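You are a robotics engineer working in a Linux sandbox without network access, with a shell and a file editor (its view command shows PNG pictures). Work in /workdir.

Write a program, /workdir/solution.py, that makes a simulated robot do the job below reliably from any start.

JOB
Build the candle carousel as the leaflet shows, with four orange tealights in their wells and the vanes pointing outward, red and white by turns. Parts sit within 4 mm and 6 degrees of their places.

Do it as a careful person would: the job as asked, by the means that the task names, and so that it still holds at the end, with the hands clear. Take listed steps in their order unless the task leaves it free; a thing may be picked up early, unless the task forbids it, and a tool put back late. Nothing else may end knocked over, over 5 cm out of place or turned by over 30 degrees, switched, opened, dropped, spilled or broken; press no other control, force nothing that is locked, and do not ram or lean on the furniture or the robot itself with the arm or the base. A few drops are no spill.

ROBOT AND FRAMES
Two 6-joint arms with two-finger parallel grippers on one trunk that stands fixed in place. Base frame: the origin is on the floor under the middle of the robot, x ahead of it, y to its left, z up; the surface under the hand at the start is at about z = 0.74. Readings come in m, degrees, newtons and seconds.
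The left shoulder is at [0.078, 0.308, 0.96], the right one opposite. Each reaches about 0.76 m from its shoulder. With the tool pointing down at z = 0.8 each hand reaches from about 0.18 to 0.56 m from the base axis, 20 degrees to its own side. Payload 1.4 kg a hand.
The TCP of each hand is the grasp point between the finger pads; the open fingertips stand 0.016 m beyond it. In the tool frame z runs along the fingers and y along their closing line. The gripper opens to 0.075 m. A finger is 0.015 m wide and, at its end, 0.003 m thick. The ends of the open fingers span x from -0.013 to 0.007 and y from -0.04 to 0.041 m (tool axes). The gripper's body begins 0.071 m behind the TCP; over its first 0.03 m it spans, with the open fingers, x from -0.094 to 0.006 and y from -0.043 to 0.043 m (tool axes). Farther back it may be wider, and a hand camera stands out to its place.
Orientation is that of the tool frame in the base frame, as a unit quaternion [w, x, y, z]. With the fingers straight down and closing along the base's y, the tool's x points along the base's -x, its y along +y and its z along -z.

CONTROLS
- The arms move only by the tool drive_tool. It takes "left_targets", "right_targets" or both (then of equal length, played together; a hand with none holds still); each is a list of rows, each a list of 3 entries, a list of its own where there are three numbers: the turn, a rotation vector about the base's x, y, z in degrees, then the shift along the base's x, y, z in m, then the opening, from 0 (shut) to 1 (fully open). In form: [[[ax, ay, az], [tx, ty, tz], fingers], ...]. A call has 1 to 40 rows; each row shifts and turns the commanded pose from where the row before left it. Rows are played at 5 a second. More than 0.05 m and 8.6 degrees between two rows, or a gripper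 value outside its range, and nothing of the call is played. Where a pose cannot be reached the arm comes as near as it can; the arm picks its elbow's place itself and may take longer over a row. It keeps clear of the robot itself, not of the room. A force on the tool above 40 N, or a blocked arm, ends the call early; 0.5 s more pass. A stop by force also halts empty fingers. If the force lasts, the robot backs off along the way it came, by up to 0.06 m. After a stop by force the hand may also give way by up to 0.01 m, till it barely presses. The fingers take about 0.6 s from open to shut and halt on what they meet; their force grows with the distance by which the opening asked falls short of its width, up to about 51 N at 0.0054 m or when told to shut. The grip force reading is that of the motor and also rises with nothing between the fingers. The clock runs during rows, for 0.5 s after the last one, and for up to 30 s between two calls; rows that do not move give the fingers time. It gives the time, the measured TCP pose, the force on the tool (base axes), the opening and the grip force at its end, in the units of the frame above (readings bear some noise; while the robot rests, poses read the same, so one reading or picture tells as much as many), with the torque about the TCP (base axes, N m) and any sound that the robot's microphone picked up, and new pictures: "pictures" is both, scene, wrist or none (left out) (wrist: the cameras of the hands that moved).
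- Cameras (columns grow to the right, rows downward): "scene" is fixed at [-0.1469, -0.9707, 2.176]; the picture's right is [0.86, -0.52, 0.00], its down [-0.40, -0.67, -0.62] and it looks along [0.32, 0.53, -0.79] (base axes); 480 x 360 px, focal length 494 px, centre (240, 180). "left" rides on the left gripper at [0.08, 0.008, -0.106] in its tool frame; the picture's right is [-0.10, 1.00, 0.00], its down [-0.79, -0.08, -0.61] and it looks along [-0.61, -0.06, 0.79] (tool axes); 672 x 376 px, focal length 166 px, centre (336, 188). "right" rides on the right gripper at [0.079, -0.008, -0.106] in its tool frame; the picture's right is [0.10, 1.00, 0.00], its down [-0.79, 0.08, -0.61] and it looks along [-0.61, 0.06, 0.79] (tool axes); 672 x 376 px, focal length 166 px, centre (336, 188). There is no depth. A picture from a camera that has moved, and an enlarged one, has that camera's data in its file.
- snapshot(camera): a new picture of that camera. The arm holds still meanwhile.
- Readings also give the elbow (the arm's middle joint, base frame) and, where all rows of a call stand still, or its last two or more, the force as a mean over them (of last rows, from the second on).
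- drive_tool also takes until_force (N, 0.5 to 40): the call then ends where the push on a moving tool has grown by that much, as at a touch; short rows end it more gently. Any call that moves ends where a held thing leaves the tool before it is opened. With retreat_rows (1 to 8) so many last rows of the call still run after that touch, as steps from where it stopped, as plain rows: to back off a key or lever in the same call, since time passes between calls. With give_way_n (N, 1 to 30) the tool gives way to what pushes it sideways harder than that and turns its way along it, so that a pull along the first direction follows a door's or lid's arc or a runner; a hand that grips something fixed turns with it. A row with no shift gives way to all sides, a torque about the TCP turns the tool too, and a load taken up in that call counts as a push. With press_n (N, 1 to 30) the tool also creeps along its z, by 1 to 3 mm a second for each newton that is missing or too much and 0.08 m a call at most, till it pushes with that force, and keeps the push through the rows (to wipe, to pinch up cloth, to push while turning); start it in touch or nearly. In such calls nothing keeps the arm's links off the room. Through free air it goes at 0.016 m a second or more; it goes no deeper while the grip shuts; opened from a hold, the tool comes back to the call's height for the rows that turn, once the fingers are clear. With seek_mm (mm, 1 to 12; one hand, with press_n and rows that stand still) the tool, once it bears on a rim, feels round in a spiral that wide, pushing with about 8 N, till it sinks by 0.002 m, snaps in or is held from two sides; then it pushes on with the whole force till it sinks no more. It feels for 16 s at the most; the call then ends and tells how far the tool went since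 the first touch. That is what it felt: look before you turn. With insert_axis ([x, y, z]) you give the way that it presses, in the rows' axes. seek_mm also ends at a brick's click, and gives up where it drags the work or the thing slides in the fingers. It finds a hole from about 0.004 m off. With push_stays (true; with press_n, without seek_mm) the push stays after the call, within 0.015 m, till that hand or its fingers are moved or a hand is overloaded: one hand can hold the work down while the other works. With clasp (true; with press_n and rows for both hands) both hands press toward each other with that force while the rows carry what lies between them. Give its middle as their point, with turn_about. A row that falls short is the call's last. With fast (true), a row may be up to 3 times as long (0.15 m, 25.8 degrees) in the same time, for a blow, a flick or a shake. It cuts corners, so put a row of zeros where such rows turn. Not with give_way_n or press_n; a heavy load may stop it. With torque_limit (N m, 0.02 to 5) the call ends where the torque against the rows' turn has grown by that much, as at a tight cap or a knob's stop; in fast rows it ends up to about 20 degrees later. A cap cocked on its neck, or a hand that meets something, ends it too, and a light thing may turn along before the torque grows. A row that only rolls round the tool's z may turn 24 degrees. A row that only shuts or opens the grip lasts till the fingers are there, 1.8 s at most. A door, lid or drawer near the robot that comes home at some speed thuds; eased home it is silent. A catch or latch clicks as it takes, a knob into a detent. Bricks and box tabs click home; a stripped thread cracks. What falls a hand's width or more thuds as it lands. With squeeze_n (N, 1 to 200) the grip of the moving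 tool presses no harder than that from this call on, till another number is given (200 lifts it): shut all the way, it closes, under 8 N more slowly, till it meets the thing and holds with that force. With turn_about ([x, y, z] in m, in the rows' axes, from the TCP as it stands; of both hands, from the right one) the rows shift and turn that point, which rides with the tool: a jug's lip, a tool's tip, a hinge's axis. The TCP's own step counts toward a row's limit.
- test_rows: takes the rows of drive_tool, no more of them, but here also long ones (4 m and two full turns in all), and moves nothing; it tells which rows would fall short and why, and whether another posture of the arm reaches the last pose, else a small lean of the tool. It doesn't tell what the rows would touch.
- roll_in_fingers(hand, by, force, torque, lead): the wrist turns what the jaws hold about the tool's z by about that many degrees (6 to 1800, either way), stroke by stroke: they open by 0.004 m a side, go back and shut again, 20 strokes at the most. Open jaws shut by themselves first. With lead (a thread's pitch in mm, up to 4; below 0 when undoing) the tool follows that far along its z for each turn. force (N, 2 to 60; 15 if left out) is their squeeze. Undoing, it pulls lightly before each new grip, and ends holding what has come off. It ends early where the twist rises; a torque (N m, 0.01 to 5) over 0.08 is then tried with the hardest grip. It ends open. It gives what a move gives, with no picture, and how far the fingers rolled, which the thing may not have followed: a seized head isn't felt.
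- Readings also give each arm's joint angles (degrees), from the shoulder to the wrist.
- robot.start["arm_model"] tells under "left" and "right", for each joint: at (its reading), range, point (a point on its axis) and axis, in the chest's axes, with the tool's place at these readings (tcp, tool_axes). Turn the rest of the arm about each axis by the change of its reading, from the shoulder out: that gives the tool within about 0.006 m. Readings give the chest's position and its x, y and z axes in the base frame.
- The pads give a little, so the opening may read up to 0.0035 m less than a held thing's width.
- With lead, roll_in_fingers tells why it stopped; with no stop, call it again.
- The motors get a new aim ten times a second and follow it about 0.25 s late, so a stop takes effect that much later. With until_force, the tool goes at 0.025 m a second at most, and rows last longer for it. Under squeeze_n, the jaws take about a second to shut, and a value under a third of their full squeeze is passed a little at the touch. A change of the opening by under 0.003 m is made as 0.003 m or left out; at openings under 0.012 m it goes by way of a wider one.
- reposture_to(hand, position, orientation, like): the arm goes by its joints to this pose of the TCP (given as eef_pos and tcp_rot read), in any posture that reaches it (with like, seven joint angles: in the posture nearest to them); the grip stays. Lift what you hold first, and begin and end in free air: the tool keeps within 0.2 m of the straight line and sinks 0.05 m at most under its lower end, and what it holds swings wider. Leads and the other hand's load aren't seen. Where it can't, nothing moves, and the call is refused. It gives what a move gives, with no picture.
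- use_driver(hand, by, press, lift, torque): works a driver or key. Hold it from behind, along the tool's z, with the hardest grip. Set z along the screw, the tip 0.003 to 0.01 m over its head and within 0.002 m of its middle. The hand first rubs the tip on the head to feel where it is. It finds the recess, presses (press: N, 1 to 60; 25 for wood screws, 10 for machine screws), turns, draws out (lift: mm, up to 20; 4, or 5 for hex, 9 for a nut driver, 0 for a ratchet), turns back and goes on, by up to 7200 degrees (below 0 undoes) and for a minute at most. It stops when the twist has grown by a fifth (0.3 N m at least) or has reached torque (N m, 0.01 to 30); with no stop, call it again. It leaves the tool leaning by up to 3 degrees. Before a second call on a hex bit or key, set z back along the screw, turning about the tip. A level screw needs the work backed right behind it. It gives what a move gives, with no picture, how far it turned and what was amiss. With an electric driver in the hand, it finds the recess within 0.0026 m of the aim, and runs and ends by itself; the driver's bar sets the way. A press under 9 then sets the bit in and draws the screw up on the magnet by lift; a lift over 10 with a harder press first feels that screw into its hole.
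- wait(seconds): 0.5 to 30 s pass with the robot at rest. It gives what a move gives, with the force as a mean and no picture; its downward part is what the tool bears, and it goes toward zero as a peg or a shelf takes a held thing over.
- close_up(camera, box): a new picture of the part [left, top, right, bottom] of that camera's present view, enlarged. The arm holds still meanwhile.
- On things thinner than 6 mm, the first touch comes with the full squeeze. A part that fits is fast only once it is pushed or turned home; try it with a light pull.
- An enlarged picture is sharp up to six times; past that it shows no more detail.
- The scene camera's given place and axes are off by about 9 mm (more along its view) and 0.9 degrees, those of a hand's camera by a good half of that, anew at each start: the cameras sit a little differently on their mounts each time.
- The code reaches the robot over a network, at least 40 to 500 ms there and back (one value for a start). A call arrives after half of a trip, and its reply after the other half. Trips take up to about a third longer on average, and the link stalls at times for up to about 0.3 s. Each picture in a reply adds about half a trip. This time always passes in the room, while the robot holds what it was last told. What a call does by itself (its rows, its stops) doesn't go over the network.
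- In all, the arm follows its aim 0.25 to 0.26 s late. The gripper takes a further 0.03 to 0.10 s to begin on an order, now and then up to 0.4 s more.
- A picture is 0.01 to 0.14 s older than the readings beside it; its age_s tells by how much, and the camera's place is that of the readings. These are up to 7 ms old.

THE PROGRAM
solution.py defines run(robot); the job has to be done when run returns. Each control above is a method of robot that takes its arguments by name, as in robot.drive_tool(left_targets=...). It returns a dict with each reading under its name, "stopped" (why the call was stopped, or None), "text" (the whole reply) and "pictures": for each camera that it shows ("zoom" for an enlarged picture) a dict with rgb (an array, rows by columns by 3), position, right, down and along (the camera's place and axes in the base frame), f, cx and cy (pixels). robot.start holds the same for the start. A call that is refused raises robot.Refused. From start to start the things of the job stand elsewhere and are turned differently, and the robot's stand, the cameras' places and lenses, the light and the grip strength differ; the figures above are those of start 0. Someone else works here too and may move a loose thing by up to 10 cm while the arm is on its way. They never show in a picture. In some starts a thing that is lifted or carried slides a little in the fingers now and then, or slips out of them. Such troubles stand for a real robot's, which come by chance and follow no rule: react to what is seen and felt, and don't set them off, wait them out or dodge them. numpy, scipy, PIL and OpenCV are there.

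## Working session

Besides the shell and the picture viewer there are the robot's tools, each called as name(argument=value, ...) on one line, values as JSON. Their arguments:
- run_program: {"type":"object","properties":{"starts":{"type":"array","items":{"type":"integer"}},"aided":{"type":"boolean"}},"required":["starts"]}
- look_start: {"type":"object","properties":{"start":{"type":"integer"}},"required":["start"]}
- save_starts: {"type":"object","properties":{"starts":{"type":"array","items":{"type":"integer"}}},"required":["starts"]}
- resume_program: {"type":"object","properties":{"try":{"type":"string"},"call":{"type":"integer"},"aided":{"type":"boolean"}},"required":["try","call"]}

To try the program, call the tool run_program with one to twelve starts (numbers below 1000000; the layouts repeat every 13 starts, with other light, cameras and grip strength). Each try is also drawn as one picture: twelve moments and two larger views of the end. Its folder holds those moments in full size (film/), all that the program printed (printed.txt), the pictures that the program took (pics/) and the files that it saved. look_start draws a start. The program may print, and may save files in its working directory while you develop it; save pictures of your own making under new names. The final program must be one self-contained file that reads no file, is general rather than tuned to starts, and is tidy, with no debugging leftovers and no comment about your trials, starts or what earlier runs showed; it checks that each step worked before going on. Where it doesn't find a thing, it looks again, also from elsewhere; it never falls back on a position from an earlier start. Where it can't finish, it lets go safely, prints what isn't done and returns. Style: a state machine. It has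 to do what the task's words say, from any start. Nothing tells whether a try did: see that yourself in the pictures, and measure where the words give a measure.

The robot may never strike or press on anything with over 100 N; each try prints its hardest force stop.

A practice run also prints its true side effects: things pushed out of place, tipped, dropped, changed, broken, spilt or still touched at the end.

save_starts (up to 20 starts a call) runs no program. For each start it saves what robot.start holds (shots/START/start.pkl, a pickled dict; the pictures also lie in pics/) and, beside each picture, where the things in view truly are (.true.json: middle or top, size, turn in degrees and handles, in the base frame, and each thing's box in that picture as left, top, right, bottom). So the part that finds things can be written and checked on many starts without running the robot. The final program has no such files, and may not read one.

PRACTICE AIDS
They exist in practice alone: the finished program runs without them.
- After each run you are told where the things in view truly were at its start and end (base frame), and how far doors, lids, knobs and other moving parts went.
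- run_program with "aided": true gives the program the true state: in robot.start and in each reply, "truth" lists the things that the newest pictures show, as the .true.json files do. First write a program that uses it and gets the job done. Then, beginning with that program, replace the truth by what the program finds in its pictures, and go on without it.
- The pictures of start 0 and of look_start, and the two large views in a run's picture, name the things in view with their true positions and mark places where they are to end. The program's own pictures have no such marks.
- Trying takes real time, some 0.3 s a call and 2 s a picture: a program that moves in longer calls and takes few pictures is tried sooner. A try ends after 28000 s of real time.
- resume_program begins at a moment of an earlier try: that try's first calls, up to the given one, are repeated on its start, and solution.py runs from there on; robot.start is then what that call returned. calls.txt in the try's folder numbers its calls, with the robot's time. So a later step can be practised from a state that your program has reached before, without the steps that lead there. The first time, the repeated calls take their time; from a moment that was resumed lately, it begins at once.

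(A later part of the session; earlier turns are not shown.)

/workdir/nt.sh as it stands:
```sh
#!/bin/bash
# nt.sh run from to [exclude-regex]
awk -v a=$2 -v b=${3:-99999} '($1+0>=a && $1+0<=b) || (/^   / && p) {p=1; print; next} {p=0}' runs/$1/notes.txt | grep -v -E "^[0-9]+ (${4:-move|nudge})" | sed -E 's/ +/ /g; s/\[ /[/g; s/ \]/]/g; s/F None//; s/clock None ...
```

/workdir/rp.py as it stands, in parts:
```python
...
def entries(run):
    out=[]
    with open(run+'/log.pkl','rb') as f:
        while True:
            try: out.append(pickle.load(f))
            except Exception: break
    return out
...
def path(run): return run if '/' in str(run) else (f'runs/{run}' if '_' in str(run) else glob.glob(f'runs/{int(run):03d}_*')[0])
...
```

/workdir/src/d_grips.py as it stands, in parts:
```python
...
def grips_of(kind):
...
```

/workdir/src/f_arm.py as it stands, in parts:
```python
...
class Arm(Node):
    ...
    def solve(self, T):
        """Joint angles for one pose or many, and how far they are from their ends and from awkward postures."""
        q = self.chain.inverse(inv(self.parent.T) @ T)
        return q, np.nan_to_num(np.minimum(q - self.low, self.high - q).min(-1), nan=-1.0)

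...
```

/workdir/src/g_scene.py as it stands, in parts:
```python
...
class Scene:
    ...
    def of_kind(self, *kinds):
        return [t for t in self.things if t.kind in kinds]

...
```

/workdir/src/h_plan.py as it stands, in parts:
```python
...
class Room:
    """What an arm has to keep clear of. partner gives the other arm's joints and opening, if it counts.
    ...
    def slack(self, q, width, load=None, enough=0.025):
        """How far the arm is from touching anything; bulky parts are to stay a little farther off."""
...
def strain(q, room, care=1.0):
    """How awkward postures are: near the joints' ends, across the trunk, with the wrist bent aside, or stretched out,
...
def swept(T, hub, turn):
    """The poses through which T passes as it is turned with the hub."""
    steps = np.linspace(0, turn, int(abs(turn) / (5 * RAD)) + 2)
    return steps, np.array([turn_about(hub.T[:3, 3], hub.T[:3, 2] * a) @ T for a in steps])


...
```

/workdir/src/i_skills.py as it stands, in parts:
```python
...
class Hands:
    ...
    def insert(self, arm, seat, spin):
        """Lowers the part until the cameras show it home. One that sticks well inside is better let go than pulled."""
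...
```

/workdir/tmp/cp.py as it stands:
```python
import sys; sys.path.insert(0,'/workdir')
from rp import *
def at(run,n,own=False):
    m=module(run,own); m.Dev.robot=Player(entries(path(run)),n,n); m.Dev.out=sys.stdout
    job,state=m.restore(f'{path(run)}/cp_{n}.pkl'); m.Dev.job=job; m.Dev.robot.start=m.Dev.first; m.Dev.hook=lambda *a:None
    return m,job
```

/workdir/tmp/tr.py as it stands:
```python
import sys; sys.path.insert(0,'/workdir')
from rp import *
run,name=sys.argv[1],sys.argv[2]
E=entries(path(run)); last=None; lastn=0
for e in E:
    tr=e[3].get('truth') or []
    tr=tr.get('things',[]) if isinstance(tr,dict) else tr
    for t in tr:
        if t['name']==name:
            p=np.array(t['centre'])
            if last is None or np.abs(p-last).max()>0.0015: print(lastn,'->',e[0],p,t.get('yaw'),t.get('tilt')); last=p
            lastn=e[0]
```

```bash
cd /workdir && for s in 1 3 5 6 9 11; do for b in "vane board" "spindle board"; do echo "$s $b: $(./py tmp/tr.py 026_start$s "$b" | tail -n +2 | tr '\n' ';' | cut -c1-200)"; done; done; W=170 ./nt.sh 026_start5 76 121 "move|measure" | head -70
```

```text
1 vane board: 
1 spindle board: 
3 vane board: 802 -> 803 [ 0.496 -0.141  0.763] -90.0 5;804 -> 805 [ 0.418 -0.09   0.752] -125.0 0;
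3 spindle board: 
5 vane board: 
5 spindle board: 
6 vane board: 
6 spindle board: 
9 vane board: 
9 spindle board: 
11 vane board: 
11 spindle board: 
76 track tealight 0.6 0.6 [4.83 -1.77 -5.82 -12.39 -19.38 2.82]
80 steer 6 [-2.55 0.98 -19.34 1.88 1.53 0.74]
81 nudge [0. 1.75 0. 0.98 -0.54 -1.18] [-0.05 1.52 0.07 0.87 -0.51 -1.05] [0 0 0 0 0 0]
81 steer 6 [-0.27 -0.81 -2.54 0.31 -0.37 1.77]
82 nudge [0. 0.25 0. 0. -0.23 0.] [-0.03 0.63 0.02 0.11 -0.21 0.09] [0 1 0 0 1 0]
82 steer 6 [0.33 -0.67 3.94 0.07 -1.12 1.76]
83 nudge [0. -0.39 0. -0.17 0. 0.] [0.01 -0.18 -0.13 0.09 0.13 -0.01] [0 0 0 0 0 0]
83 steer 6 [0.15 -0.73 2.2 0.09 -0.95 1.74]
84 nudge [0. -0.24 0. 0. 0. 0.4] [0.01 -0.46 -0.03 0.06 0.07 0.42] [0 1 0 0 0 0]
84 steer 6 [0.49 -0.52 -1.96 0.45 -0.72 1.38]
85 nudge [0. 0.22 0. -0.17 0. 0.] [0. 0.17 0.04 -0.35 -0.05 0.1] [0 0 0 0 0 0]
85 steer 6 [-0.12 0.2 -1.04 0.59 -0.67 1.32]
88 steer 4 [-0.39 1.02 -5.15 0.97 -0.08 1.36]
89 nudge [0. 0.47 0. 0.27 0. -0.73] [-0.05 0.2 0.06 0.07 -0.01 -0.47] [0 0 0 0 0 0]
89 steer 4 [-0.38 0.43 -3.03 0.61 -0.18 1.75]
90 nudge [0. 0.3 0. 0. 0. 0.] [-0.03 0.53 0.02 0.02 -0.04 -0.02] [0 1 0 0 0 0]
90 steer 4 [-0.47 0.15 2.2 0.32 -0.65 1.75]
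91 nudge [0. -0.23 0. 0. 0. 0.] [0. -0.29 -0.1 0.08 -0. -0.01] [0 0 0 0 0 0]
91 steer 4 [-0.51 0.21 -0.67 0.47 -0.42 1.77]
94 steer 4 [-0.09 0.47 -1.23 0.52 -0.29 1.75]
95 nudge [0. 0. 0. 0. 0. -0.45] [-0.05 -0.01 0.03 -0.03 -0.02 -0.31] [0 0 0 0 0 0]
95 steer 4 [-0.24 0.21 -1.14 0.4 -0.21 2.02]
98 steer 4 [-0.12 0.42 -1.57 0.4 -0.13 2.03]
99 nudge [0. 0.16 0. 0. 0. 0.] [-0.04 0.14 0.09 -0.11 -0.02 -0.01] [0 0 0 0 0 0]
99 steer 4 [-0.38 0.2 -0.12 0.35 -0.22 2.01]
102 steer 4 [-0.06 0.47 -1.52 0.41 -0.09 2.03]
103 nudge [0. 0.15 0. 0. 0. -0.41] [-0.03 0.12 0.09 -0.12 -0.03 -0.21] [0 0 0 0 0 0]
103 steer 4 [-0.36 0.23 -0.2 0.29 -0.12 2.2]
106 steer 4 [0.03 0.57 -1.59 0.34 -0. 2.22]
107 nudge [0. 0.16 0. 0. 0. -0.53] [-0.05 0.16 -0.02 -0.11 -0.01 -0.24] [0 0 0 0 0 0]
107 steer 4 [-0.72 0.29 -0.5 0.23 0.04 2.38]
108 nudge [0. 0. 0. 0.21 0. 0.] [-0.06 -0.09 -0.03 0.11 0.01 0.08] [0 0 0 0 0 0]
108 steer 4 [-0.61 -0. -1.31 0.26 0.04 2.28]
111 steer 4 [-0.17 0.2 -1.62 0.29 0.07 2.29]
112 nudge [0. 0.16 0. 0. 0. 0.] [-0.02 0.16 -0.01 -0.11 -0.04 0.01] [0 0 0 0 0 0]
112 steer 4 [-0.54 0.37 -0.5 0.3 0.02 2.28]
113 nudge [0. 0. 0. 0.18 0. 0.] [-0.02 -0.09 -0.08 0.17 0.03 -0.01] [0 0 0 0 0 0]
113 steer 4 [-0.47 -0.02 -1.47 0.28 0.05 2.26]
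114 nudge [0. 0.14 0. 0. 0. 0.] [-0.03 0.07 0.11 -0.12 -0.04 0.] [0 0 0 0 0 0]
114 steer 4 [-0.58 -0.11 -0.49 0.28 -0.02 2.25]
115 nudge [0. 0. 0. 0. 0. 0.39] [0.06 -0.07 -0.06 0.06 0.1 0.33] [0 0 0 0 0 0]
115 steer 4 [-0.34 0.23 -1.28 0.41 -0.03 1.96]
118 steer 4 [0.16 0.39 -1.56 0.46 -0.06 1.95]
119 nudge [0. 0.16 0. 0. 0. -0.48] [-0.04 0.18 -0.03 -0.02 -0.04 -0.23] [0 0 0 0 0 0]
119 steer 4 [-0.29 0.12 -0.16 0.32 -0.1 2.16]
120 setback the tealight cannot be lined up with its place
120 state RECOVER tealight clock 197.3 real 183 cpu 12
```

```bash
cd /workdir && for x in "1 335 355" "1 860 879" "11 530 552" "6 625 641"; do set -- $x; echo "== $x"; W=120 ./nt.sh 026_start$1 $2 $3 "move|nudge|measure (left|right) .* ok" | tail -12; done; echo; W=200 ./nt.sh 026_start9 158 172 "move|measure" | tail -22
```

```text
== 1 335 355
337 steer 4 [0.92 0.99 1.08 0.08 0.01 -0.26]
338 steer 4 [0.54 0.5 -0.1 -0.02 0.19 -0.28]
341 steer 4 [1.16 0.78 1.15 0.07 -0.01 -0.17]
342 steer 4 [0.63 0.44 -0.12 -0.04 0.19 -0.17]
345 steer 4 [1.26 0.57 0.97 0.07 0.02 -0.14]
346 steer 4 [0.6 0.39 -0.28 -0.06 0.21 -0.12]
349 steer 4 [1.16 0.83 1.03 0.03 0. 0.05]
350 steer 4 [0.65 0.53 -0.17 -0.11 0.17 0.04]
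353 steer 4 [0.98 0.85 1.06 -0.04 -0.01 0.22]
354 steer 4 [0.54 0.47 -0.18 -0.13 0.18 0.21]
355 setback the tree cannot be lined up with its place
355 state RECOVER tree clock 583.3 real 571 cpu 33
== 1 860 879
861 steer 4 [-0.26 0.68 0.52 -0.73 -0.4 0.28]
862 steer 4 [-0.02 0.26 0.02 -0.86 -0.38 0.27]
865 steer 4 [-0.12 0.65 0.4 -0.74 -0.41 0.32]
866 steer 4 [0.15 0.06 0.03 -0.87 -0.4 0.29]
869 steer 4 [-0.08 0.67 0.34 -0.74 -0.41 0.36]
870 steer 4 [0.16 0.22 0.01 -0.86 -0.41 0.33]
873 steer 4 [-0.05 0.65 0.33 -0.74 -0.42 0.38]
874 steer 4 [0.2 0.11 -0.06 -0.87 -0.41 0.34]
877 steer 4 [-0.04 0.65 0.21 -0.74 -0.41 0.37]
878 steer 4 [0.08 0.39 -0.21 -0.88 -0.41 0.4]
879 setback the white vane cannot be lined up with its place
879 state RECOVER white vane clock 1415.2 real 1439 cpu 90
== 11 530 552
536 steer 4 [0. -0.41 -0.42 -0.57 -0.46 -1.]
539 steer 4 [0.69 -0.59 -1.54 -0.67 -0.5 -1.05]
540 steer 4 [-0.08 -0.37 -1.57 -0.59 -0.36 -0.93]
541 steer 4 [0.42 -0.86 -0.43 -0.63 -0.52 -1.07]
542 steer 4 [-0.37 -0.08 -1.13 -0.56 -0.37 -0.89]
545 steer 4 [0.53 -0.14 -1.48 -0.65 -0.52 -0.97]
546 steer 4 [0.26 -0.42 -0.38 -0.58 -0.5 -1.12]
547 steer 4 [-0.03 0.1 -0.78 -0.46 -0.39 -0.97]
550 steer 4 [0.55 0.08 -0.63 -0.46 -0.48 -0.99]
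551 steer 4 [0.09 0.38 -0.36 -0.41 -0.4 -1.06]
552 setback the red vane cannot be lined up with its place
552 state RECOVER red vane clock 878.9 real 879 cpu 46
== 6 625 641
627 steer 4 [-0.93 -0.23 -0.62 0.34 0.34 0.76]
628 steer 4 [-0.27 -0.19 -0.77 0.33 0.27 0.7]
631 steer 4 [-0.96 -0.13 -0.61 0.32 0.33 0.77]
632 steer 4 [-0.19 -0.21 -0.7 0.32 0.24 0.7]
635 steer 4 [-0.83 -0.19 -0.63 0.32 0.33 0.75]
636 steer 4 [-0.4 0.07 -0.81 0.5 0.4 0.14]
639 steer 4 [-0.89 0.17 -0.76 0.53 0.46 0.06]
640 steer 4 [0.07 -0.59 -0.84 0.46 0.39 -0.06]
641 setback the white vane cannot be lined up with its place
641 state RECOVER white vane clock 886.9 real 915 cpu 48

158 nudge [0. 0. 0. 0. 0. -0.65] [0.01 0.11 -0.03 0.01 -0.01 -0.94] [0 0 0 0 0 1]
158 steer 4 [-0.17 0.09 1.48 -0.13 0.24 -0.89]
159 nudge [0. -0.17 0. 0. 0. 0.] [0.09 -0.09 -0.05 0.08 0.03 0.07] [0 0 0 0 0 0]
159 steer 4 [0.08 0.04 0.66 -0.1 0.27 -0.95]
162 steer 4 [-0.58 0.55 1.28 -0.03 0.36 -0.89]
163 nudge [0. -0.17 0. 0.21 0. 0.] [0.03 -0.14 -0.01 0.27 -0. 0.03] [0 0 0 0 0 0]
163 steer 4 [0.32 -0.18 0.37 -0.12 0.27 -0.88]
166 steer 4 [0.14 0.26 1.25 -0.15 0.27 -0.85]
166 enter left tip [0.68 -1.39 2.75] tilt [-0.48 -0.75 -0.] sd [0.12 0.15 0.13 0.15 0.14 1.28] q [54.01 44.98 86.75 28.19 87.67 -4.63]  true[344. -87. 776.] d[-5.52 2.96 0.1] yaw -71.0 tilt 1
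166 steer -3 [0.14 0.26 -5.75 0.49 0.74 -0.85]
167 nudge [0. 0.72 0. 0. 0. 0.] [0.01 0.51 0.16 -0.01 -0.07 0.02] [0 0 0 0 0 0]
167 steer -5 [0.6 0.01 -2.99 0.04 0.35 -0.85]
168 nudge [0. 0.38 0. 0. 0. -0.52] [0.02 0.13 -0.02 -0.02 -0.02 -0.11] [0 1 0 0 0 0]
168 steer -5 [0.61 0.25 -2.05 -0.04 0.31 -0.72]
169 nudge [0. 0.26 0. 0. 0. 0.] [0.02 0.04 -0.01 -0.01 0.03 0.] [0 1 0 0 0 0]
169 pushed left tip [-1.24 0.47 -2.91] tilt [0.07 -0.32 -0.] sd [0.22 0.3 0.36 0.15 0.14 1.28] q [54.06 45.64 86.85 28.14 87.62 -4.72] F [-3.0, 3.8, 3.8] true[343. -86. 772.] d[-6.39 3.75 -1.56] yaw -
172 pushed left tip [-0.08 0.2 -1.49] tilt [-0.07 -0.48 -0.] sd [0.11 0.14 0.12 0.14 0.13 1.28] q [54. 45.49 86.81 28.11 87.68 -4.73]  true[343. -86. 772.] d[-5.26 3.51 -0.13] yaw -71.0 tilt 1
172 setback the tealight does not go in
172 state RECOVER tealight  real 257 cpu 14
```

```bash
cd /workdir && W=150 ./nt.sh 026_start11 590 612 "move|nudge|measure|steer" | tail -12; cat > tmp/d10.py <<'EOF'
import sys; sys.path.insert(0,'/workdir/tmp')
from cp import *
np.set_printoptions(precision=2,suppress=True,linewidth=200)
n=int([l.split()[0] for l in open(path('026_start11')+'/notes.txt') if 'state TURN_ROTOR' in l][0])
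m,job=at('026_start11',n); sc=job.scene; hub=job.hub
print(n,job.turn/m.RAD,[ (t.kind.name,t.middle) for t in sc.things if t.kind is m.LEAFLET])
for arm in sc.arms:
  for vane in sc.of_kind(*m.VANES):
    if not vane.seat: continue
    res=[]
    for g in m.grips_of(m.RED_VANE):
        T=vane.T@g.G; q,room=arm.solve(T)
        if room>0:
            res.append((round(room/m.RAD,1),round(m.Room(sc,arm,skip=vane).slack(q,g.loose)*1e3,1),g.good,round(q[2]/m.RAD)))
    print(arm.side,vane.kind.name,len(res),sorted(res,key=lambda r:-r[1])[:8])
EOF
./py tmp/d10.py
```

```text
595 inspect red vane 0 0.93
597 inspect red vane 0.92 0.93
597 settle -2.9
597 things 
 red vane [505.83 -306.31 766.21] z[-0. -0.04 1.] yaw -91 true[514. -299. 765.] d[-8.17 -7.31 1.21] yaw -90.0 tilt 2
598 state PLAN red vane  real 944 cpu 50
598 plan red vane 0 5.01 90
598 state TURN_ROTOR red vane  real 945 cpu 51
598 fork left 90 20
610 rotor 0 0.89 2
610 setback no way is found to turn the hub
610 state RECOVER red vane  real 971 cpu 52
459 -59.99999999999999 [('leaflet', array([0.85, 0.06, 0.87]))]
left white vane 102 [(np.float64(12.2), 25.0, False, 110), (np.float64(16.3), 25.0, False, 58), (np.float64(35.2), 25.0, False, 91), (np.float64(42.8), 25.0, False, 108), (np.float64(38.4), np.float64(17.0), False, 116), (np.float64(19.3), np.float64(9.9), False, 116), (np.float64(11.7), np.float64(5.1), False, 41), (np.float64(15.1), np.float64(4.3), False, 56)]
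right white vane 52 [(np.float64(57.3), np.float64(4.0), True, 85), (np.float64(56.4), np.float64(3.8), True, 84), (np.float64(56.9), np.float64(3.7), False, 104), (np.float64(25.3), np.float64(3.5), True, 53), (np.float64(26.7), np.float64(3.4), True, 54), (np.float64(31.0), np.float64(2.8), False, 114), (np.float64(57.8), np.float64(2.6), False, 103), (np.float64(56.3), np.float64(1.8), False, 104)]
```

```bash
cd /workdir && W=170 ./nt.sh 026_start11 598 625 "nudge|steer" | head -40; cat > tmp/d10.py <<'EOF'
import sys; sys.path.insert(0,'/workdir/tmp')
from cp import *
np.set_printoptions(precision=2,suppress=True,linewidth=200)
m,job=at('026_start11',610); sc=job.scene; hub=job.hub
print(job.turn/m.RAD, hub.T[:3,3], hub.T[:3,2])
for arm in sc.arms:
  for vane in sc.of_kind(*m.VANES):
    if not vane.seat: continue
    res=[]
    for g in m.grips_of(m.RED_VANE):
        T=vane.T@g.G; q,room=arm.solve(T)
        if room>0 and g.good:
            steps,tools=m.swept(T,hub,70*m.RAD); ok=np.isfinite(np.maximum.accumulate(m.strain(*arm.solve(tools)))).sum()
            res.append((round(room/m.RAD),round(float(m.Room(sc,arm,skip=vane).slack(q,g.loose))*1e3,1),round(q[2]/m.RAD),int(ok)))
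    print(arm.side,vane.kind.name,round(np.arctan2(vane.T[1,0],vane.T[0,0])/m.RAD),len(res),sorted(res,key=lambda r:-r[3])[:12])
EOF
./py tmp/d10.py
```

```text
598 measure right white vane ok sup 0.96 shown 1.09 sur 3.4 r 0.27 [-2.64 -0.6 -1.89 -0.02 0.28 0.17]
598 measure right white vane ok sup 0.99 shown 1.12 sur 3.3 r 0.24 [0.1 -0.95 0.03 1.66 -0.67 0.63]
598 state PLAN red vane  real 944 cpu 50
598 plan red vane 0 5.01 90
598 state TURN_ROTOR red vane  real 945 cpu 51
598 fork left 90 20
599 move right [-7.51 -45.81 12.36 57.07 0.62 23.24] [0.32 -0.17 -0.08 0.14 0.1 0.21]
601 move left [47.15 46.04 -33.02 -38.73 13.09 20.98] [0.06 0.32 -0.34 0.47 0.03 0.09]
602 measure left hub ok sup 1.00 shown 1.69 sur 2.7 r 0.15 [3.04 -0.21 -0.02 -0.02 -0.38 0.07]
603 move left [-0.51 3.2 -1.56 -2.54 -0.19 -0.57] [0.1 0.18 -0.37 0.49 0.15 0.06]
604 measure left hub ok sup 0.97 shown 1.76 sur 20.6 r 0.13 [-0.8 -1.69 0.15 0.05 0.01 -0.2]
605 move left [-0.4 2.19 -1.11 -1.49 -0.36 -0.24] [-0.02 -0.08 0.28 -0.09 -0.05 -0.21]
607 move left [1.66 5.05 -10.1 12.01 12.75 18.74] [-0.07 0.3 -0.59 0.36 0.06 0.01]
608 move left [1.7 -4.23 0.98 3.97 0.81 1.68] [-0.05 -0.38 0.47 -0.61 -0.01 -0.15]
609 move left [-22.57 -7.56 7.61 10.37 -53.35 9.56] [-0. -0.07 -0.05 0.19 0.17 0.14]
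610 rotor 0 0.89 2
610 measure left hub ok sup 0.99 shown 1.64 sur 2.3 r 0.24 [0.45 1.71 -2.08 -2.07 -0.47 -3.67]
610 setback no way is found to turn the hub
610 state RECOVER red vane  real 971 cpu 52
613 move right [36.69 43.68 -25.02 -28.65 -18.53 86.51] [0.01 -0.22 0.25 -0.27 -0.08 0.14]
614 rotor 0 1.1 2
614 measure right hub ok sup 0.99 shown 1.68 sur 0.5 r 0.21 [1.15 1.54 -0.73 0.06 -0.17 -0.14]
614 state CHOOSE red vane  real 977 cpu 52
614 state LOCATE red vane  real 977 cpu 52
615 move left [-27.16 -44.91 38.09 15.96 27.12 -50.27] [0.17 0.1 0.06 -0.13 -0.04 0.01]
616 move right [-22.21 9.23 1.49 -22.22 27.38 -26.88] [-0.12 0.22 0.3 -0.28 0.03 0.14]
617 inspect red vane 0 0.92
617 measure right red vane ok sup 0.99 shown 1.17 sur 0.0 r 0.18 [0.02 0.12 0.13 0.01 -0.11 -0.]
618 move right [-10.87 -10.73 17.84 -4.32 -1.67 -39.46] [-0.09 0.06 -0.07 -0.02 -0.05 0.09]
619 measure right red vane ok sup 0.99 shown 0.84 sur 2.9 r 0.18 [0.18 -0.48 1.11 -0.11 -0.49 -0.33]
619 inspect red vane 0.94 0.93
619 settle -2.0
619 things 
 red vane [506.7 -307.04 765.4] z[-0.01 -0.03 1.] yaw -91 true[514. -299. 765.] d[-7.3 -8.04 0.4] yaw -90.0 tilt 2
620 measure right white vane ok sup 0.96 shown 1.12 sur 3.3 r 0.23 [-1.9 -1.56 -1.63 -0.18 0.4 0.18]
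620 state PLAN red vane  real 990 cpu 55
620 plan red vane 0 5.15 90
620 state TURN_ROTOR red vane  real 991 cpu 55
620 setback no way is found to turn the hub
620 state RECOVER red vane  real 991 cpu 56
90.0 [0.52 0.04 0.91] [0.06 0.04 1.  ]
left red vane 63 0 []
left white vane 2 8 [(48, -1.3, 89, 9), (48, 0.8, 88, 9), (47, -0.3, 91, 9), (48, 1.2, 88, 9), (42, -0.2, 68, 8), (39, 0.9, 66, 7), (37, 3.4, 64, 7), (38, 3.5, 65, 7)]
right red vane 63 8 [(49, -0.5, 76, 8), (47, 1.1, 74, 8), (49, -1.8, 79, 8), (48, 1.3, 75, 8), (19, -0.8, 46, 3), (14, 2.1, 41, 2), (10, 4.9, 37, 2), (11, 3.8, 39, 2)]
right white vane 2 5 [(42, -1.4, 69, 16), (40, 0.8, 68, 16), (7, -0.1, 35, 16), (44, -0.2, 72, 16), (41, 1.2, 69, 16)]
```

```bash
cd /workdir && cat src/d_parts.py
```

```text
# ---------------------------------------------------------------- the things of the job

TABLE = 0.74
WELLS = [np.array([a, b, 0]) * 50.26 for a in (1, -1) for b in (1, -1)]
SOCKETS = [k * math.pi / 3 for k in range(6)]
SOCKET_RADIUS = 21.6
BLADE_AXIS, BLADE_PITCH = 6.25, 30 * RAD


def square(half, z):
    return [(-half, -half, z), (half, -half, z), (half, half, z), (-half, half, z)]


def base_shape():
    s = Shape(3)
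    s.box((-82, -82, -26), (82, 82, 0), keep=lambda a, b: max(a[2], b[2]) == 0)
    for centre, outer, inner, tone in [(np.zeros(3), 31.97, 28.19, 'red')] + [(w, 24.67, 21.56, 'yellow') for w in WELLS]:
        s.circle(centre, outer, tone=tone)
        s.circle(centre, inner, out=-1, tone=tone)
    return s.done()


def board_shape(*racks):
    s = Shape(4)
    s.box((-130, -110, -9), (130, 110, 0), keep=lambda a, b: min(a[2], b[2]) == 0)
    for x0, x1, y0, y1, height in racks:
        s.box((x0, y0, 0), (x1, y1, height))
    return s.done()


def leaflet_shape():
    s = Shape(5)
    lean = np.array([math.sin(31 * RAD), 0, math.cos(31 * RAD)])
    ends = [[(0, y, 0), (200, y, 0), 300 * lean + y * EY] for y in (-240, 240)]
    s.prism(*ends, keep=lambda a, b: a[0] == b[0] == 0)
    for y in (-210, 210):
        s.line(y * EY, 100 * lean + y * EY, cross(lean, EY), cross(lean, EY), y * EY, 'any')
    return s.done()


def tealight_shape():
    s = Shape(vague=0.45)
    s.turned([(19, 0), (19, 14.7)], rims=False)
    s.cones.clear()
    s.circle(14.8 * EZ, 18.6, tone='warm')
    return s.done()


def spindle_shape():
    s = Shape()
    s.turned([(1.5, 0), (3, 3), (3, 147), (1, 150)], 'yellow', rims=False)
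    s.circle(150 * EZ, 1, (1, 0.5), (0, 1), tone='any')
    s.circle(np.zeros(3), 1.5, (0, -1), (1, -0.5), tone='any')
    return s.done()


def tree_shape():
    s = Shape()
    s.turned([(12, 0), (12, 12), (25, 12), (25, 22), (20, 28), (20, 38), (15, 44), (15, 54), (10, 60), (10, 70), (5, 76)])
    return s.done()


def hub_shape():
    s = Shape()
    s.turned([(29.9, -30), (29.9, -1), (28.9, 0)])
    for a in SOCKETS:
        s.socket(SOCKET_RADIUS * heading(a), heading(a))
    return s.done()


def finial_shape():
    s = Shape()
    s.turned([(1.5, -10), (3, -8.5), (3, 0), (8, 0), (8, 25), (1, 41)], 'yellow', rims=False)
    s.circle(np.zeros(3), 8, (0, -1), (1, 0), tone='yellow')
    return s.done()


def vane_shape():
    s = Shape()
    s.box((-4, -4, 0), (28.7, 4, 12.5))
    s.prism(square(4, -12), square(4, 0))
    s.prism(square(2.5, -13.5), square(4, -12))
    rim = [(26, 9.1), (72, 22), (80, 18), (84, 8)]
    rim = [(x, -y) for x, y in rim] + rim[::-1]
    s.prism(*[[rot(BLADE_PITCH * EX) @ (x, y, z) + BLADE_AXIS * EZ for x, y in rim] for z in (-1.07, 1.07)])
    return s.done()


def turns(yaws, rolls=(0,), pitches=(0,)):
    return [rot(y * RAD * EZ) @ rot(p * RAD * EY) @ rot(r * RAD * EX) for y in yaws for p in pitches for r in rolls]


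class Kind:
    """What a sort of thing looks like and how it may lie. patch is the part of it that has its colour."""

    def __init__(self, name, shape, colour, blob, lies, pixel=2.0, patch=None, folds=0, mark=0.75):
        self.name, self.shape, self.colour, self.pixel, self.folds = name, shape, colour, pixel * MM, folds
        self.patch = patch or shape.pieces
        points = np.vstack(self.patch)
        self.heart = (points.min(0) + points.max(0)) / 2
        self.span = np.linalg.norm(points - self.heart, axis=1).max()
        self.blob, self.mark, self.level = blob * MM, mark, np.ptp(points[:, 2]) < 0.1 * self.span or name == 'base'
        self.squeeze = 12 if colour == 'wax' else 25
        self.lies = [(R, -((shape.corners - self.heart) @ R[2]).min()) for R in lies]

    def turn_between(self, A, B):
        """By how much two poses differ in their turn, leaving out what looks the same (folds: 0 is round)."""
        return np.linalg.norm(gap(self.nearest(A, B), B)[3:])

    def nearest(self, T, other):
        """Of the poses that look the same as T, the one that is turned most like the other."""
        M = T[:3, :3].T @ other[:3, :3]
        spin = math.atan2(M[1, 0] - M[0, 1], M[0, 0] + M[1, 1])
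        return T @ pose(rot(EZ * (spin - (wrap(spin, 2 * math.pi / self.folds) if self.folds else 0))))


def disc(r, z):
    return [np.array([r * heading(a) + z * EZ for a in np.arange(20) * math.pi / 10]) * MM]


def leaning(*leans):
    return turns([0]) + turns(range(0, 360, 15), pitches=leans)


BOARD_TOP = np.array(square(1, 0)) * (0.13, 0.11, 1)
LEAFLET_FOOT = [np.array([(x, y, 1.66 * x) for x in (0, 0.015) for y in (-0.21, 0.21)])]
VANE_LIES = turns(range(0, 360, 12), range(0, 360, 30), (-14, 0, 14))

BASE = Kind('base', base_shape(), 'wood', 55, turns(range(0, 90, 5)), 5, folds=4, mark=0.65)
VANE_BOARD = Kind('vane board', board_shape((-93, 103, -24, -4, 15), (-93, 103, 88, 108, 15)), 'black', 80,
                  turns(range(-40, 41, 5)), 6, [BOARD_TOP.clip(None, (1, 0.086, 1))], 1, 0.52)
SPINDLE_BOARD = Kind('spindle board', board_shape((80.5, 109, -20.5, 101, 22)), 'black', 80,
                     turns(range(-40, 41, 5)), 6, [BOARD_TOP], 1, 0.6)
LEAFLET = Kind('leaflet', leaflet_shape(), 'white', 40, turns(range(-21, 22, 3)), 5, LEAFLET_FOOT, 1, 0.45)
TEALIGHT = Kind('tealight', tealight_shape(), 'wax', 11, leaning(15, 30), 1.2, disc(18.4, 15))
SPINDLE = Kind('spindle', spindle_shape(), 'brass', 4, turns([0]) + turns(range(0, 180, 4), pitches=(78, 90, 102)),
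               1.8, mark=0.64)
TREE = Kind('tree', tree_shape(), 'green', 14, leaning(18, 40, 65, 88, 106), mark=0.68)
HUB = Kind('hub', hub_shape(), 'wood', 18, leaning(15, 30, 90), folds=6)
FINIAL = Kind('finial', finial_shape(), 'brass', 6, leaning(75, 90, 105), 1.2)
RED_VANE = Kind('red vane', vane_shape(), 'red', 10, VANE_LIES, folds=1)
WHITE_VANE = Kind('white vane', RED_VANE.shape, 'white', 10, VANE_LIES, folds=1)

BOARDS = (VANE_BOARD, SPINDLE_BOARD)
FLAT = (BASE, LEAFLET) + BOARDS
VANES = (RED_VANE, WHITE_VANE)
PLAY = {SPINDLE: doubt(0.5, 2), HUB: doubt((2.5, 2.5, 0.7), (2.5, 2.5, 5))}
RACKED = {SPINDLE: [pose(None, (0.0947, 0.076, 0.002))], FINIAL: [pose(None, (0.0947, 0.006, 0.022))],
          **dict.fromkeys(VANES, [pose(rot(-EZ * math.pi / 2), (x, y, 0.015)) for x in (-0.076, 0.004, 0.084) for y in (-0.014, 0.098)])}
```

```bash
cd /workdir && W=170 ./nt.sh 026_start3 1060 1090 "nudge|steer|move" | head -60
```

```text
1061 measure right hub ok sup 0.97 shown 0.42 sur 1.4 r 0.22 [1.28 -0.12 -0.29 0.4 0.81 0.05]
1061 measure right finial ok sup 1.00 shown 0.16 sur 1.6 r 0.20 [-0.07 0.42 -0.33 0.07 0.14 -0.03]
1062 measure left hub ok sup 1.00 shown 0.14 sur 2.7 r 0.16 [0.89 -0.79 -0.4 0.16 -0.16 0.07]
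1062 measure left finial NO sup 0.62 shown 0.30 sur -1.0 r 0.15 [-0.36 0.07 0.22 -0. 0. 0.]
1062 track finial 0.81 0.81 [-2.9 0.75 1.34 -1.77 -2.07 2.71]
1062 pushed left tip [-0.03 -0.35 -9.29] tilt [-0.08 -0.33 0.01] sd [0.19 0.14 0.25 0.32 0.38 1.3] q [21.53 30.81 81.88 29.13 89.11 2.13]  true[556. 99. 924.] d[-8.17 4.8
1064 state CHECK finial clock 1881.7 real 1896 cpu 113
1065 measure left hub ok sup 1.00 shown 0.29 sur 4.8 r 0.19 [1.48 -0.2 -1.66 0.2 -0.08 -0.]
1065 measure left finial ok sup 0.76 shown 0.50 sur 0.6 r 0.18 [-1.08 0.43 0.49 0.32 0.99 -0.03]
1066 measure right hub NO sup 0.69 shown 0.48 sur -1.0 r 0.22 [-0.87 -0.68 0.47 -0.13 -0.24 -0.15]
1066 track hub 1.08 1.0 [-0.32 1.25 -0.58 -0.28 -0.24 -0.14]
1066 measure right finial NO sup 0.68 shown 0.53 sur -1.0 r 0.20 [-0.74 -0.45 0.61 -0.24 -0.68 0.03]
1066 track finial 0.91 0.79 [0.31 1.02 1.8 2.47 -2.68 1.75]
1066 seated finial [1.44 0.33] [-0.45 0.21 1.37 -0.14 -0.3 0.01] true[555. 99. 924.] d[-7.99 5.18 1.08] yaw -125.0 tilt 2
1066 state CHOOSE finial  real 1898 cpu 114
1066 state REVIEW finial  real 1898 cpu 114
1069 measure left base NO sup 0.16 shown 4.58 sur -1.0 r 0.32 [-0.17 0.19 0.4 0. -0. 0.02]
1069 measure left hub ok sup 1.00 shown 0.51 sur 2.7 r 0.22 [-0.13 -2.06 -1.41 -0.23 0.06 -0.]
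1069 measure left tealight NO sup 0.03 shown 0.42 sur -1.0 r 0.32 [0.43 -0.05 -0.39 0. -0.01 0.]
1069 track tealight 0.2 0.2 [-1.15 -1.95 -1.33 2.16 0.39 1.34]
1069 measure left tealight NO sup 0.09 shown 0.39 sur -1.0 r 0.35 [0.03 0.21 1.41 -0.07 -0.1 0.03]
1069 track tealight 0.6 0.6 [1.63 -1.41 2.5 1.25 0.1 -2.52]
1069 seated tealight [0.66 0.21] [-0.47 -0.21 0.41 -0.15 -0.15 0.] true[591. 38. 767.] d[-10.83 -5.4 0.61] yaw -140.0 tilt 0
1069 measure left tealight NO sup 0.01 shown 0.90 sur -1.0 r 0.28 [0.1 -0.08 -0.41 -0. 0. 0.]
1069 track tealight 0.09 0.09 [-4.87 5.33 3.9 -0.52 2.7 -2.22]
1069 measure left tealight NO sup 0.03 shown 0.90 sur -1.0 r 0.31 [0.07 -0.34 -0.64 0.01 0.01 -0.01]
1069 track tealight 0.21 0.21 [0.58 -1.83 2.54 -0.26 0.13 1.15]
1069 measure left tree NO sup 0.38 shown 1.15 sur -1.0 r 0.28 [0.12 -0.02 0.05 0.02 -0.02 -0.]
1069 track tree 0.47 0.44 [-0.03 0.67 0.93 -1.41 3.88 2.33]
1069 measure left red vane ok sup 0.99 shown 0.80 sur 1.2 r 0.25 [0.18 -0.35 -0.24 -0.02 -0.11 -0.32]
1069 seated red vane [0.47 2.73] [0.94 0.23 0.3 -0.52 2.68 -0.13] true[615. 109. 908.] d[-7.08 6.1 -2.1] yaw 10.0 tilt 5
1069 measure left white vane ok sup 0.98 shown 0.97 sur 0.9 r 0.21 [-0.27 0.32 0.01 0.08 -0.15 -0.07]
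1069 seated white vane [0.94 2.69] [0.27 -0.11 0.56 -2.61 0.62 -0.13] true[575. 156. 908.] d[-7.75 5.64 -2.08] yaw 70.0 tilt 5
1069 measure left red vane ok sup 0.98 shown 1.13 sur 5.6 r 0.17 [-1.14 0.68 0.96 -0.26 0.36 -0.65]
1069 seated red vane [1.31 2.64] [-0.97 1.23 0.89 -2.18 -1.49 -0.09] true[515. 146. 910.] d[-9.61 6.08 -2.11] yaw 130.0 tilt 4
1069 measure left white vane ok sup 0.90 shown 1.10 sur 2.7 r 0.17 [-0.85 0.56 0.63 -0.01 0.02 0.24]
1069 seated white vane [0.95 3.04] [-1.18 0.02 0.82 0.36 -3.02 -0.06] true[494. 88. 912.] d[-9.81 4.84 -2.34] yaw -170.0 tilt 2
1069 measure left red vane ok sup 0.96 shown 1.10 sur 4.8 r 0.22 [-0.92 0.92 0.27 0.07 0.05 -0.48]
1069 seated red vane [0.64 3.] [-0.43 -0.46 0.53 2.9 -0.59 -0.49] true[533. 41. 912.] d[-8.54 4.42 -2.37] yaw -110.0 tilt 1
1069 measure left white vane ok sup 0.95 shown 1.00 sur 2.9 r 0.26 [0.19 0.64 -0.17 0.04 -0.15 -0.2]
1069 seated white vane [0.52 3.1] [0.46 -0.6 0.49 2.12 2.25 -0.23] true[594. 52. 910.] d[-7.77 4.13 -2.44] yaw -50.0 tilt 3
1069 measure left finial ok sup 1.00 shown 0.57 sur 0.5 r 0.20 [-0.05 0.07 0.06 0.02 0.02 -0.13]
1069 seated finial [1.43 0.29] [-0.42 0.21 1.37 -0.09 -0.28 0.01] true[555. 99. 924.] d[-9.14 5.47 -0.5] yaw -125.0 tilt 2
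1072 measure right base NO sup 0.16 shown 5.89 sur -1.0 r 0.39 [0.18 3.16 1.88 0.3 -0.21 0.34]
1072 measure right hub ok sup 0.91 shown 0.41 sur 4.2 r 0.30 [3.17 1.07 -0.7 0.16 -0.43 -0.04]
1072 measure right tealight NO sup 0.24 shown 0.57 sur -1.0 r 0.42 [0.05 0.22 -0.21 0.01 0.01 0.]
1072 track tealight 0.33 0.33 [2.25 1.72 -4.78 -0.89 -0.52 -2.47]
1072 measure right tealight NO sup 0.10 shown 0.90 sur -1.0 r 0.38 [-1.93 -2.11 3.23 0. 0.08 -0.02]
1072 track tealight 0.12 0.12 [-1.36 -1.27 1.69 0.48 -0.61 -0.36]
1072 measure right tealight NO sup 0.16 shown 0.90 sur -1.0 r 0.34 [-0.65 -1. 1.35 -0.04 -0.01 0.01]
1072 track tealight 0.22 0.22 [-1.64 -0.86 0.8 -0.32 -0.1 1.42]
1072 measure right tree NO sup 0.59 shown 1.17 sur -1.0 r 0.35 [0.24 0.28 0.57 0.11 0.16 -0.04]
1072 track tree 0.74 0.66 [-0.22 -0.56 0.68 -1.87 1.21 0.65]
1072 seated tree [0.51 0.39] [-0.21 -0.41 -0.22 0.37 0.12 -0.01] true[553. 97. 804.] d[-19.48 -9.99 0.76] yaw 146.0 tilt 0
1075 measure left base NO sup 0.16 shown 6.29 sur -1.0 r 0.31 [0.27 0.93 -0.12 0.09 -0.05 -0.01]
1075 measure left hub ok sup 0.97 shown 0.46 sur 6.2 r 0.22 [-1.1 -3.42 2.63 -0.38 -0.14 -0.29]
1075 measure left tealight NO sup 0.08 shown 0.90 sur -1.0 r 0.27 [-0.22 -0.08 0.13 -0.03 0.04 0.01]
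1075 track tealight 0.22 0.22 [-2.22 -2.81 1.75 0.56 -1.32 0.6]
1075 measure left tealight NO sup 0.10 shown 0.90 sur -1.0 r 0.27 [-0.18 -0.41 0.05 -0.04 0.04 0.02]
1075 track tealight 0.13 0.13 [0.78 -0.46 0.92 0.09 1.29 -0.73]
```

```bash
cd /workdir && cat > tmp/tp.py <<'EOF'
import sys; sys.path.insert(0,'/workdir')
from rp import *
for run in sys.argv[1:]:
    E=entries(path(run)); seen={}; out=[]; tcp=[]; shut=[]
    for e in E:
        r=e[3]
        if 'left_eef_pos' in r:
            for s in ('left','right'):
                if r[s+'_gripper_width']<0.066 : shut.append((e[0],np.array(r[s+'_eef_pos'])))
        tr=r.get('truth') or []
        tr=tr.get('things',[]) if isinstance(tr,dict) else tr
        for t in tr:
            p=np.array(t['centre']); L=seen.setdefault(t['name'],[])
            k=min(L,key=lambda x:np.linalg.norm(x[0]-p),default=None)
            if k is not None and np.linalg.norm(k[0]-p)<0.006: k[0]=p; k[1]=e[0]; continue
            L.append([p,e[0]])
            if e[0]>60 or (k is not None and len(L)>{'orange tealight':4,'red vane':3,'white vane':3}.get(t['name'],1)):
                near=min([np.linalg.norm(q-p) for n,q in shut if n>e[0]-3]+[9])
                if p[2]<0.84 and near>0.075 and k is not None: out.append(f"{e[0]} {t['name']} {p} from~{k[0]}@{k[1]} near {near:.2f}")
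    print(run,*out[:6],sep='\n   ')
EOF
./py tmp/tp.py $(ls runs | grep -E '^02[46]_') 2>&1 | cut -c1-150
```

```text
024_start0
   168 vane hub [0.448 0.212 0.764] from~[0.504 0.146 0.764]@167 near 0.11
   375 orange tealight [ 0.422 -0.129  0.771] from~[ 0.437 -0.143  0.767]@374 near 0.09
   375 orange tealight [ 0.517 -0.098  0.769] from~[ 0.533 -0.114  0.767]@374 near 0.08
   375 orange tealight [ 0.486 -0.002  0.775] from~[ 0.503 -0.018  0.767]@374 near 0.09
   375 orange tealight [ 0.391 -0.034  0.776] from~[ 0.407 -0.044  0.79 ]@231 near 0.09
   377 orange tealight [ 0.485 -0.001  0.767] from~[ 0.486 -0.002  0.774]@376 near 0.10
024_start10
024_start4
   880 vane hub [0.54  0.126 0.797] from~[0.478 0.121 0.894]@786 near 0.16
   880 white vane [0.515 0.082 0.836] from~[0.521 0.079 0.908]@709 near 0.13
   880 red vane [0.591 0.162 0.782] from~[0.534 0.139 0.91 ]@709 near 0.19
   880 white vane [0.591 0.1   0.769] from~[0.515 0.082 0.836]@880 near 0.21
   881 vane hub [0.528 0.125 0.781] from~[0.54  0.126 0.797]@880 near 0.17
   881 white vane [0.483 0.084 0.797] from~[0.515 0.082 0.836]@880 near 0.16
024_start7
024_start8
026_start1
026_start11
026_start12
   791 vane board [ 0.503 -0.344  0.767] from~[ 0.51  -0.345  0.752]@790 near 0.10
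   793 carousel base [ 0.465 -0.045  0.755] from~[ 0.472 -0.098  0.753]@792 near 0.23
   793 spindle [ 0.463 -0.038  0.823] from~[ 0.47  -0.096  0.829]@378 near 0.18
   793 wooden tree [ 0.464 -0.04   0.807] from~[ 0.472 -0.099  0.804]@792 near 0.19
   793 orange tealight [ 0.429 -0.067  0.777] from~[ 0.419 -0.054  0.777]@322 near 0.20
   793 orange tealight [ 0.511 -0.036  0.775] from~[ 0.517 -0.044  0.767]@792 near 0.22
026_start3
   116 orange tealight [0.479 0.372 0.756] from~[0.549 0.405 0.756]@115 near 0.11
   803 red vane [ 0.579 -0.083  0.783] from~[ 0.588 -0.081  0.765]@802 near 0.09
   803 vane board [ 0.496 -0.141  0.763] from~[ 0.505 -0.14   0.752]@802 near 0.10
   805 carousel base [0.553 0.097 0.753] from~[0.541 0.082 0.753]@804 near 0.25
   805 spindle [0.555 0.097 0.821] from~[0.542 0.083 0.821]@804 near 0.22
   805 wooden tree [0.554 0.097 0.804] from~[0.542 0.082 0.804]@804 near 0.22
026_start5
026_start6
   732 red vane [ 0.543 -0.173  0.751] from~[ 0.539 -0.176  0.757]@731 near 0.21
026_start9
```

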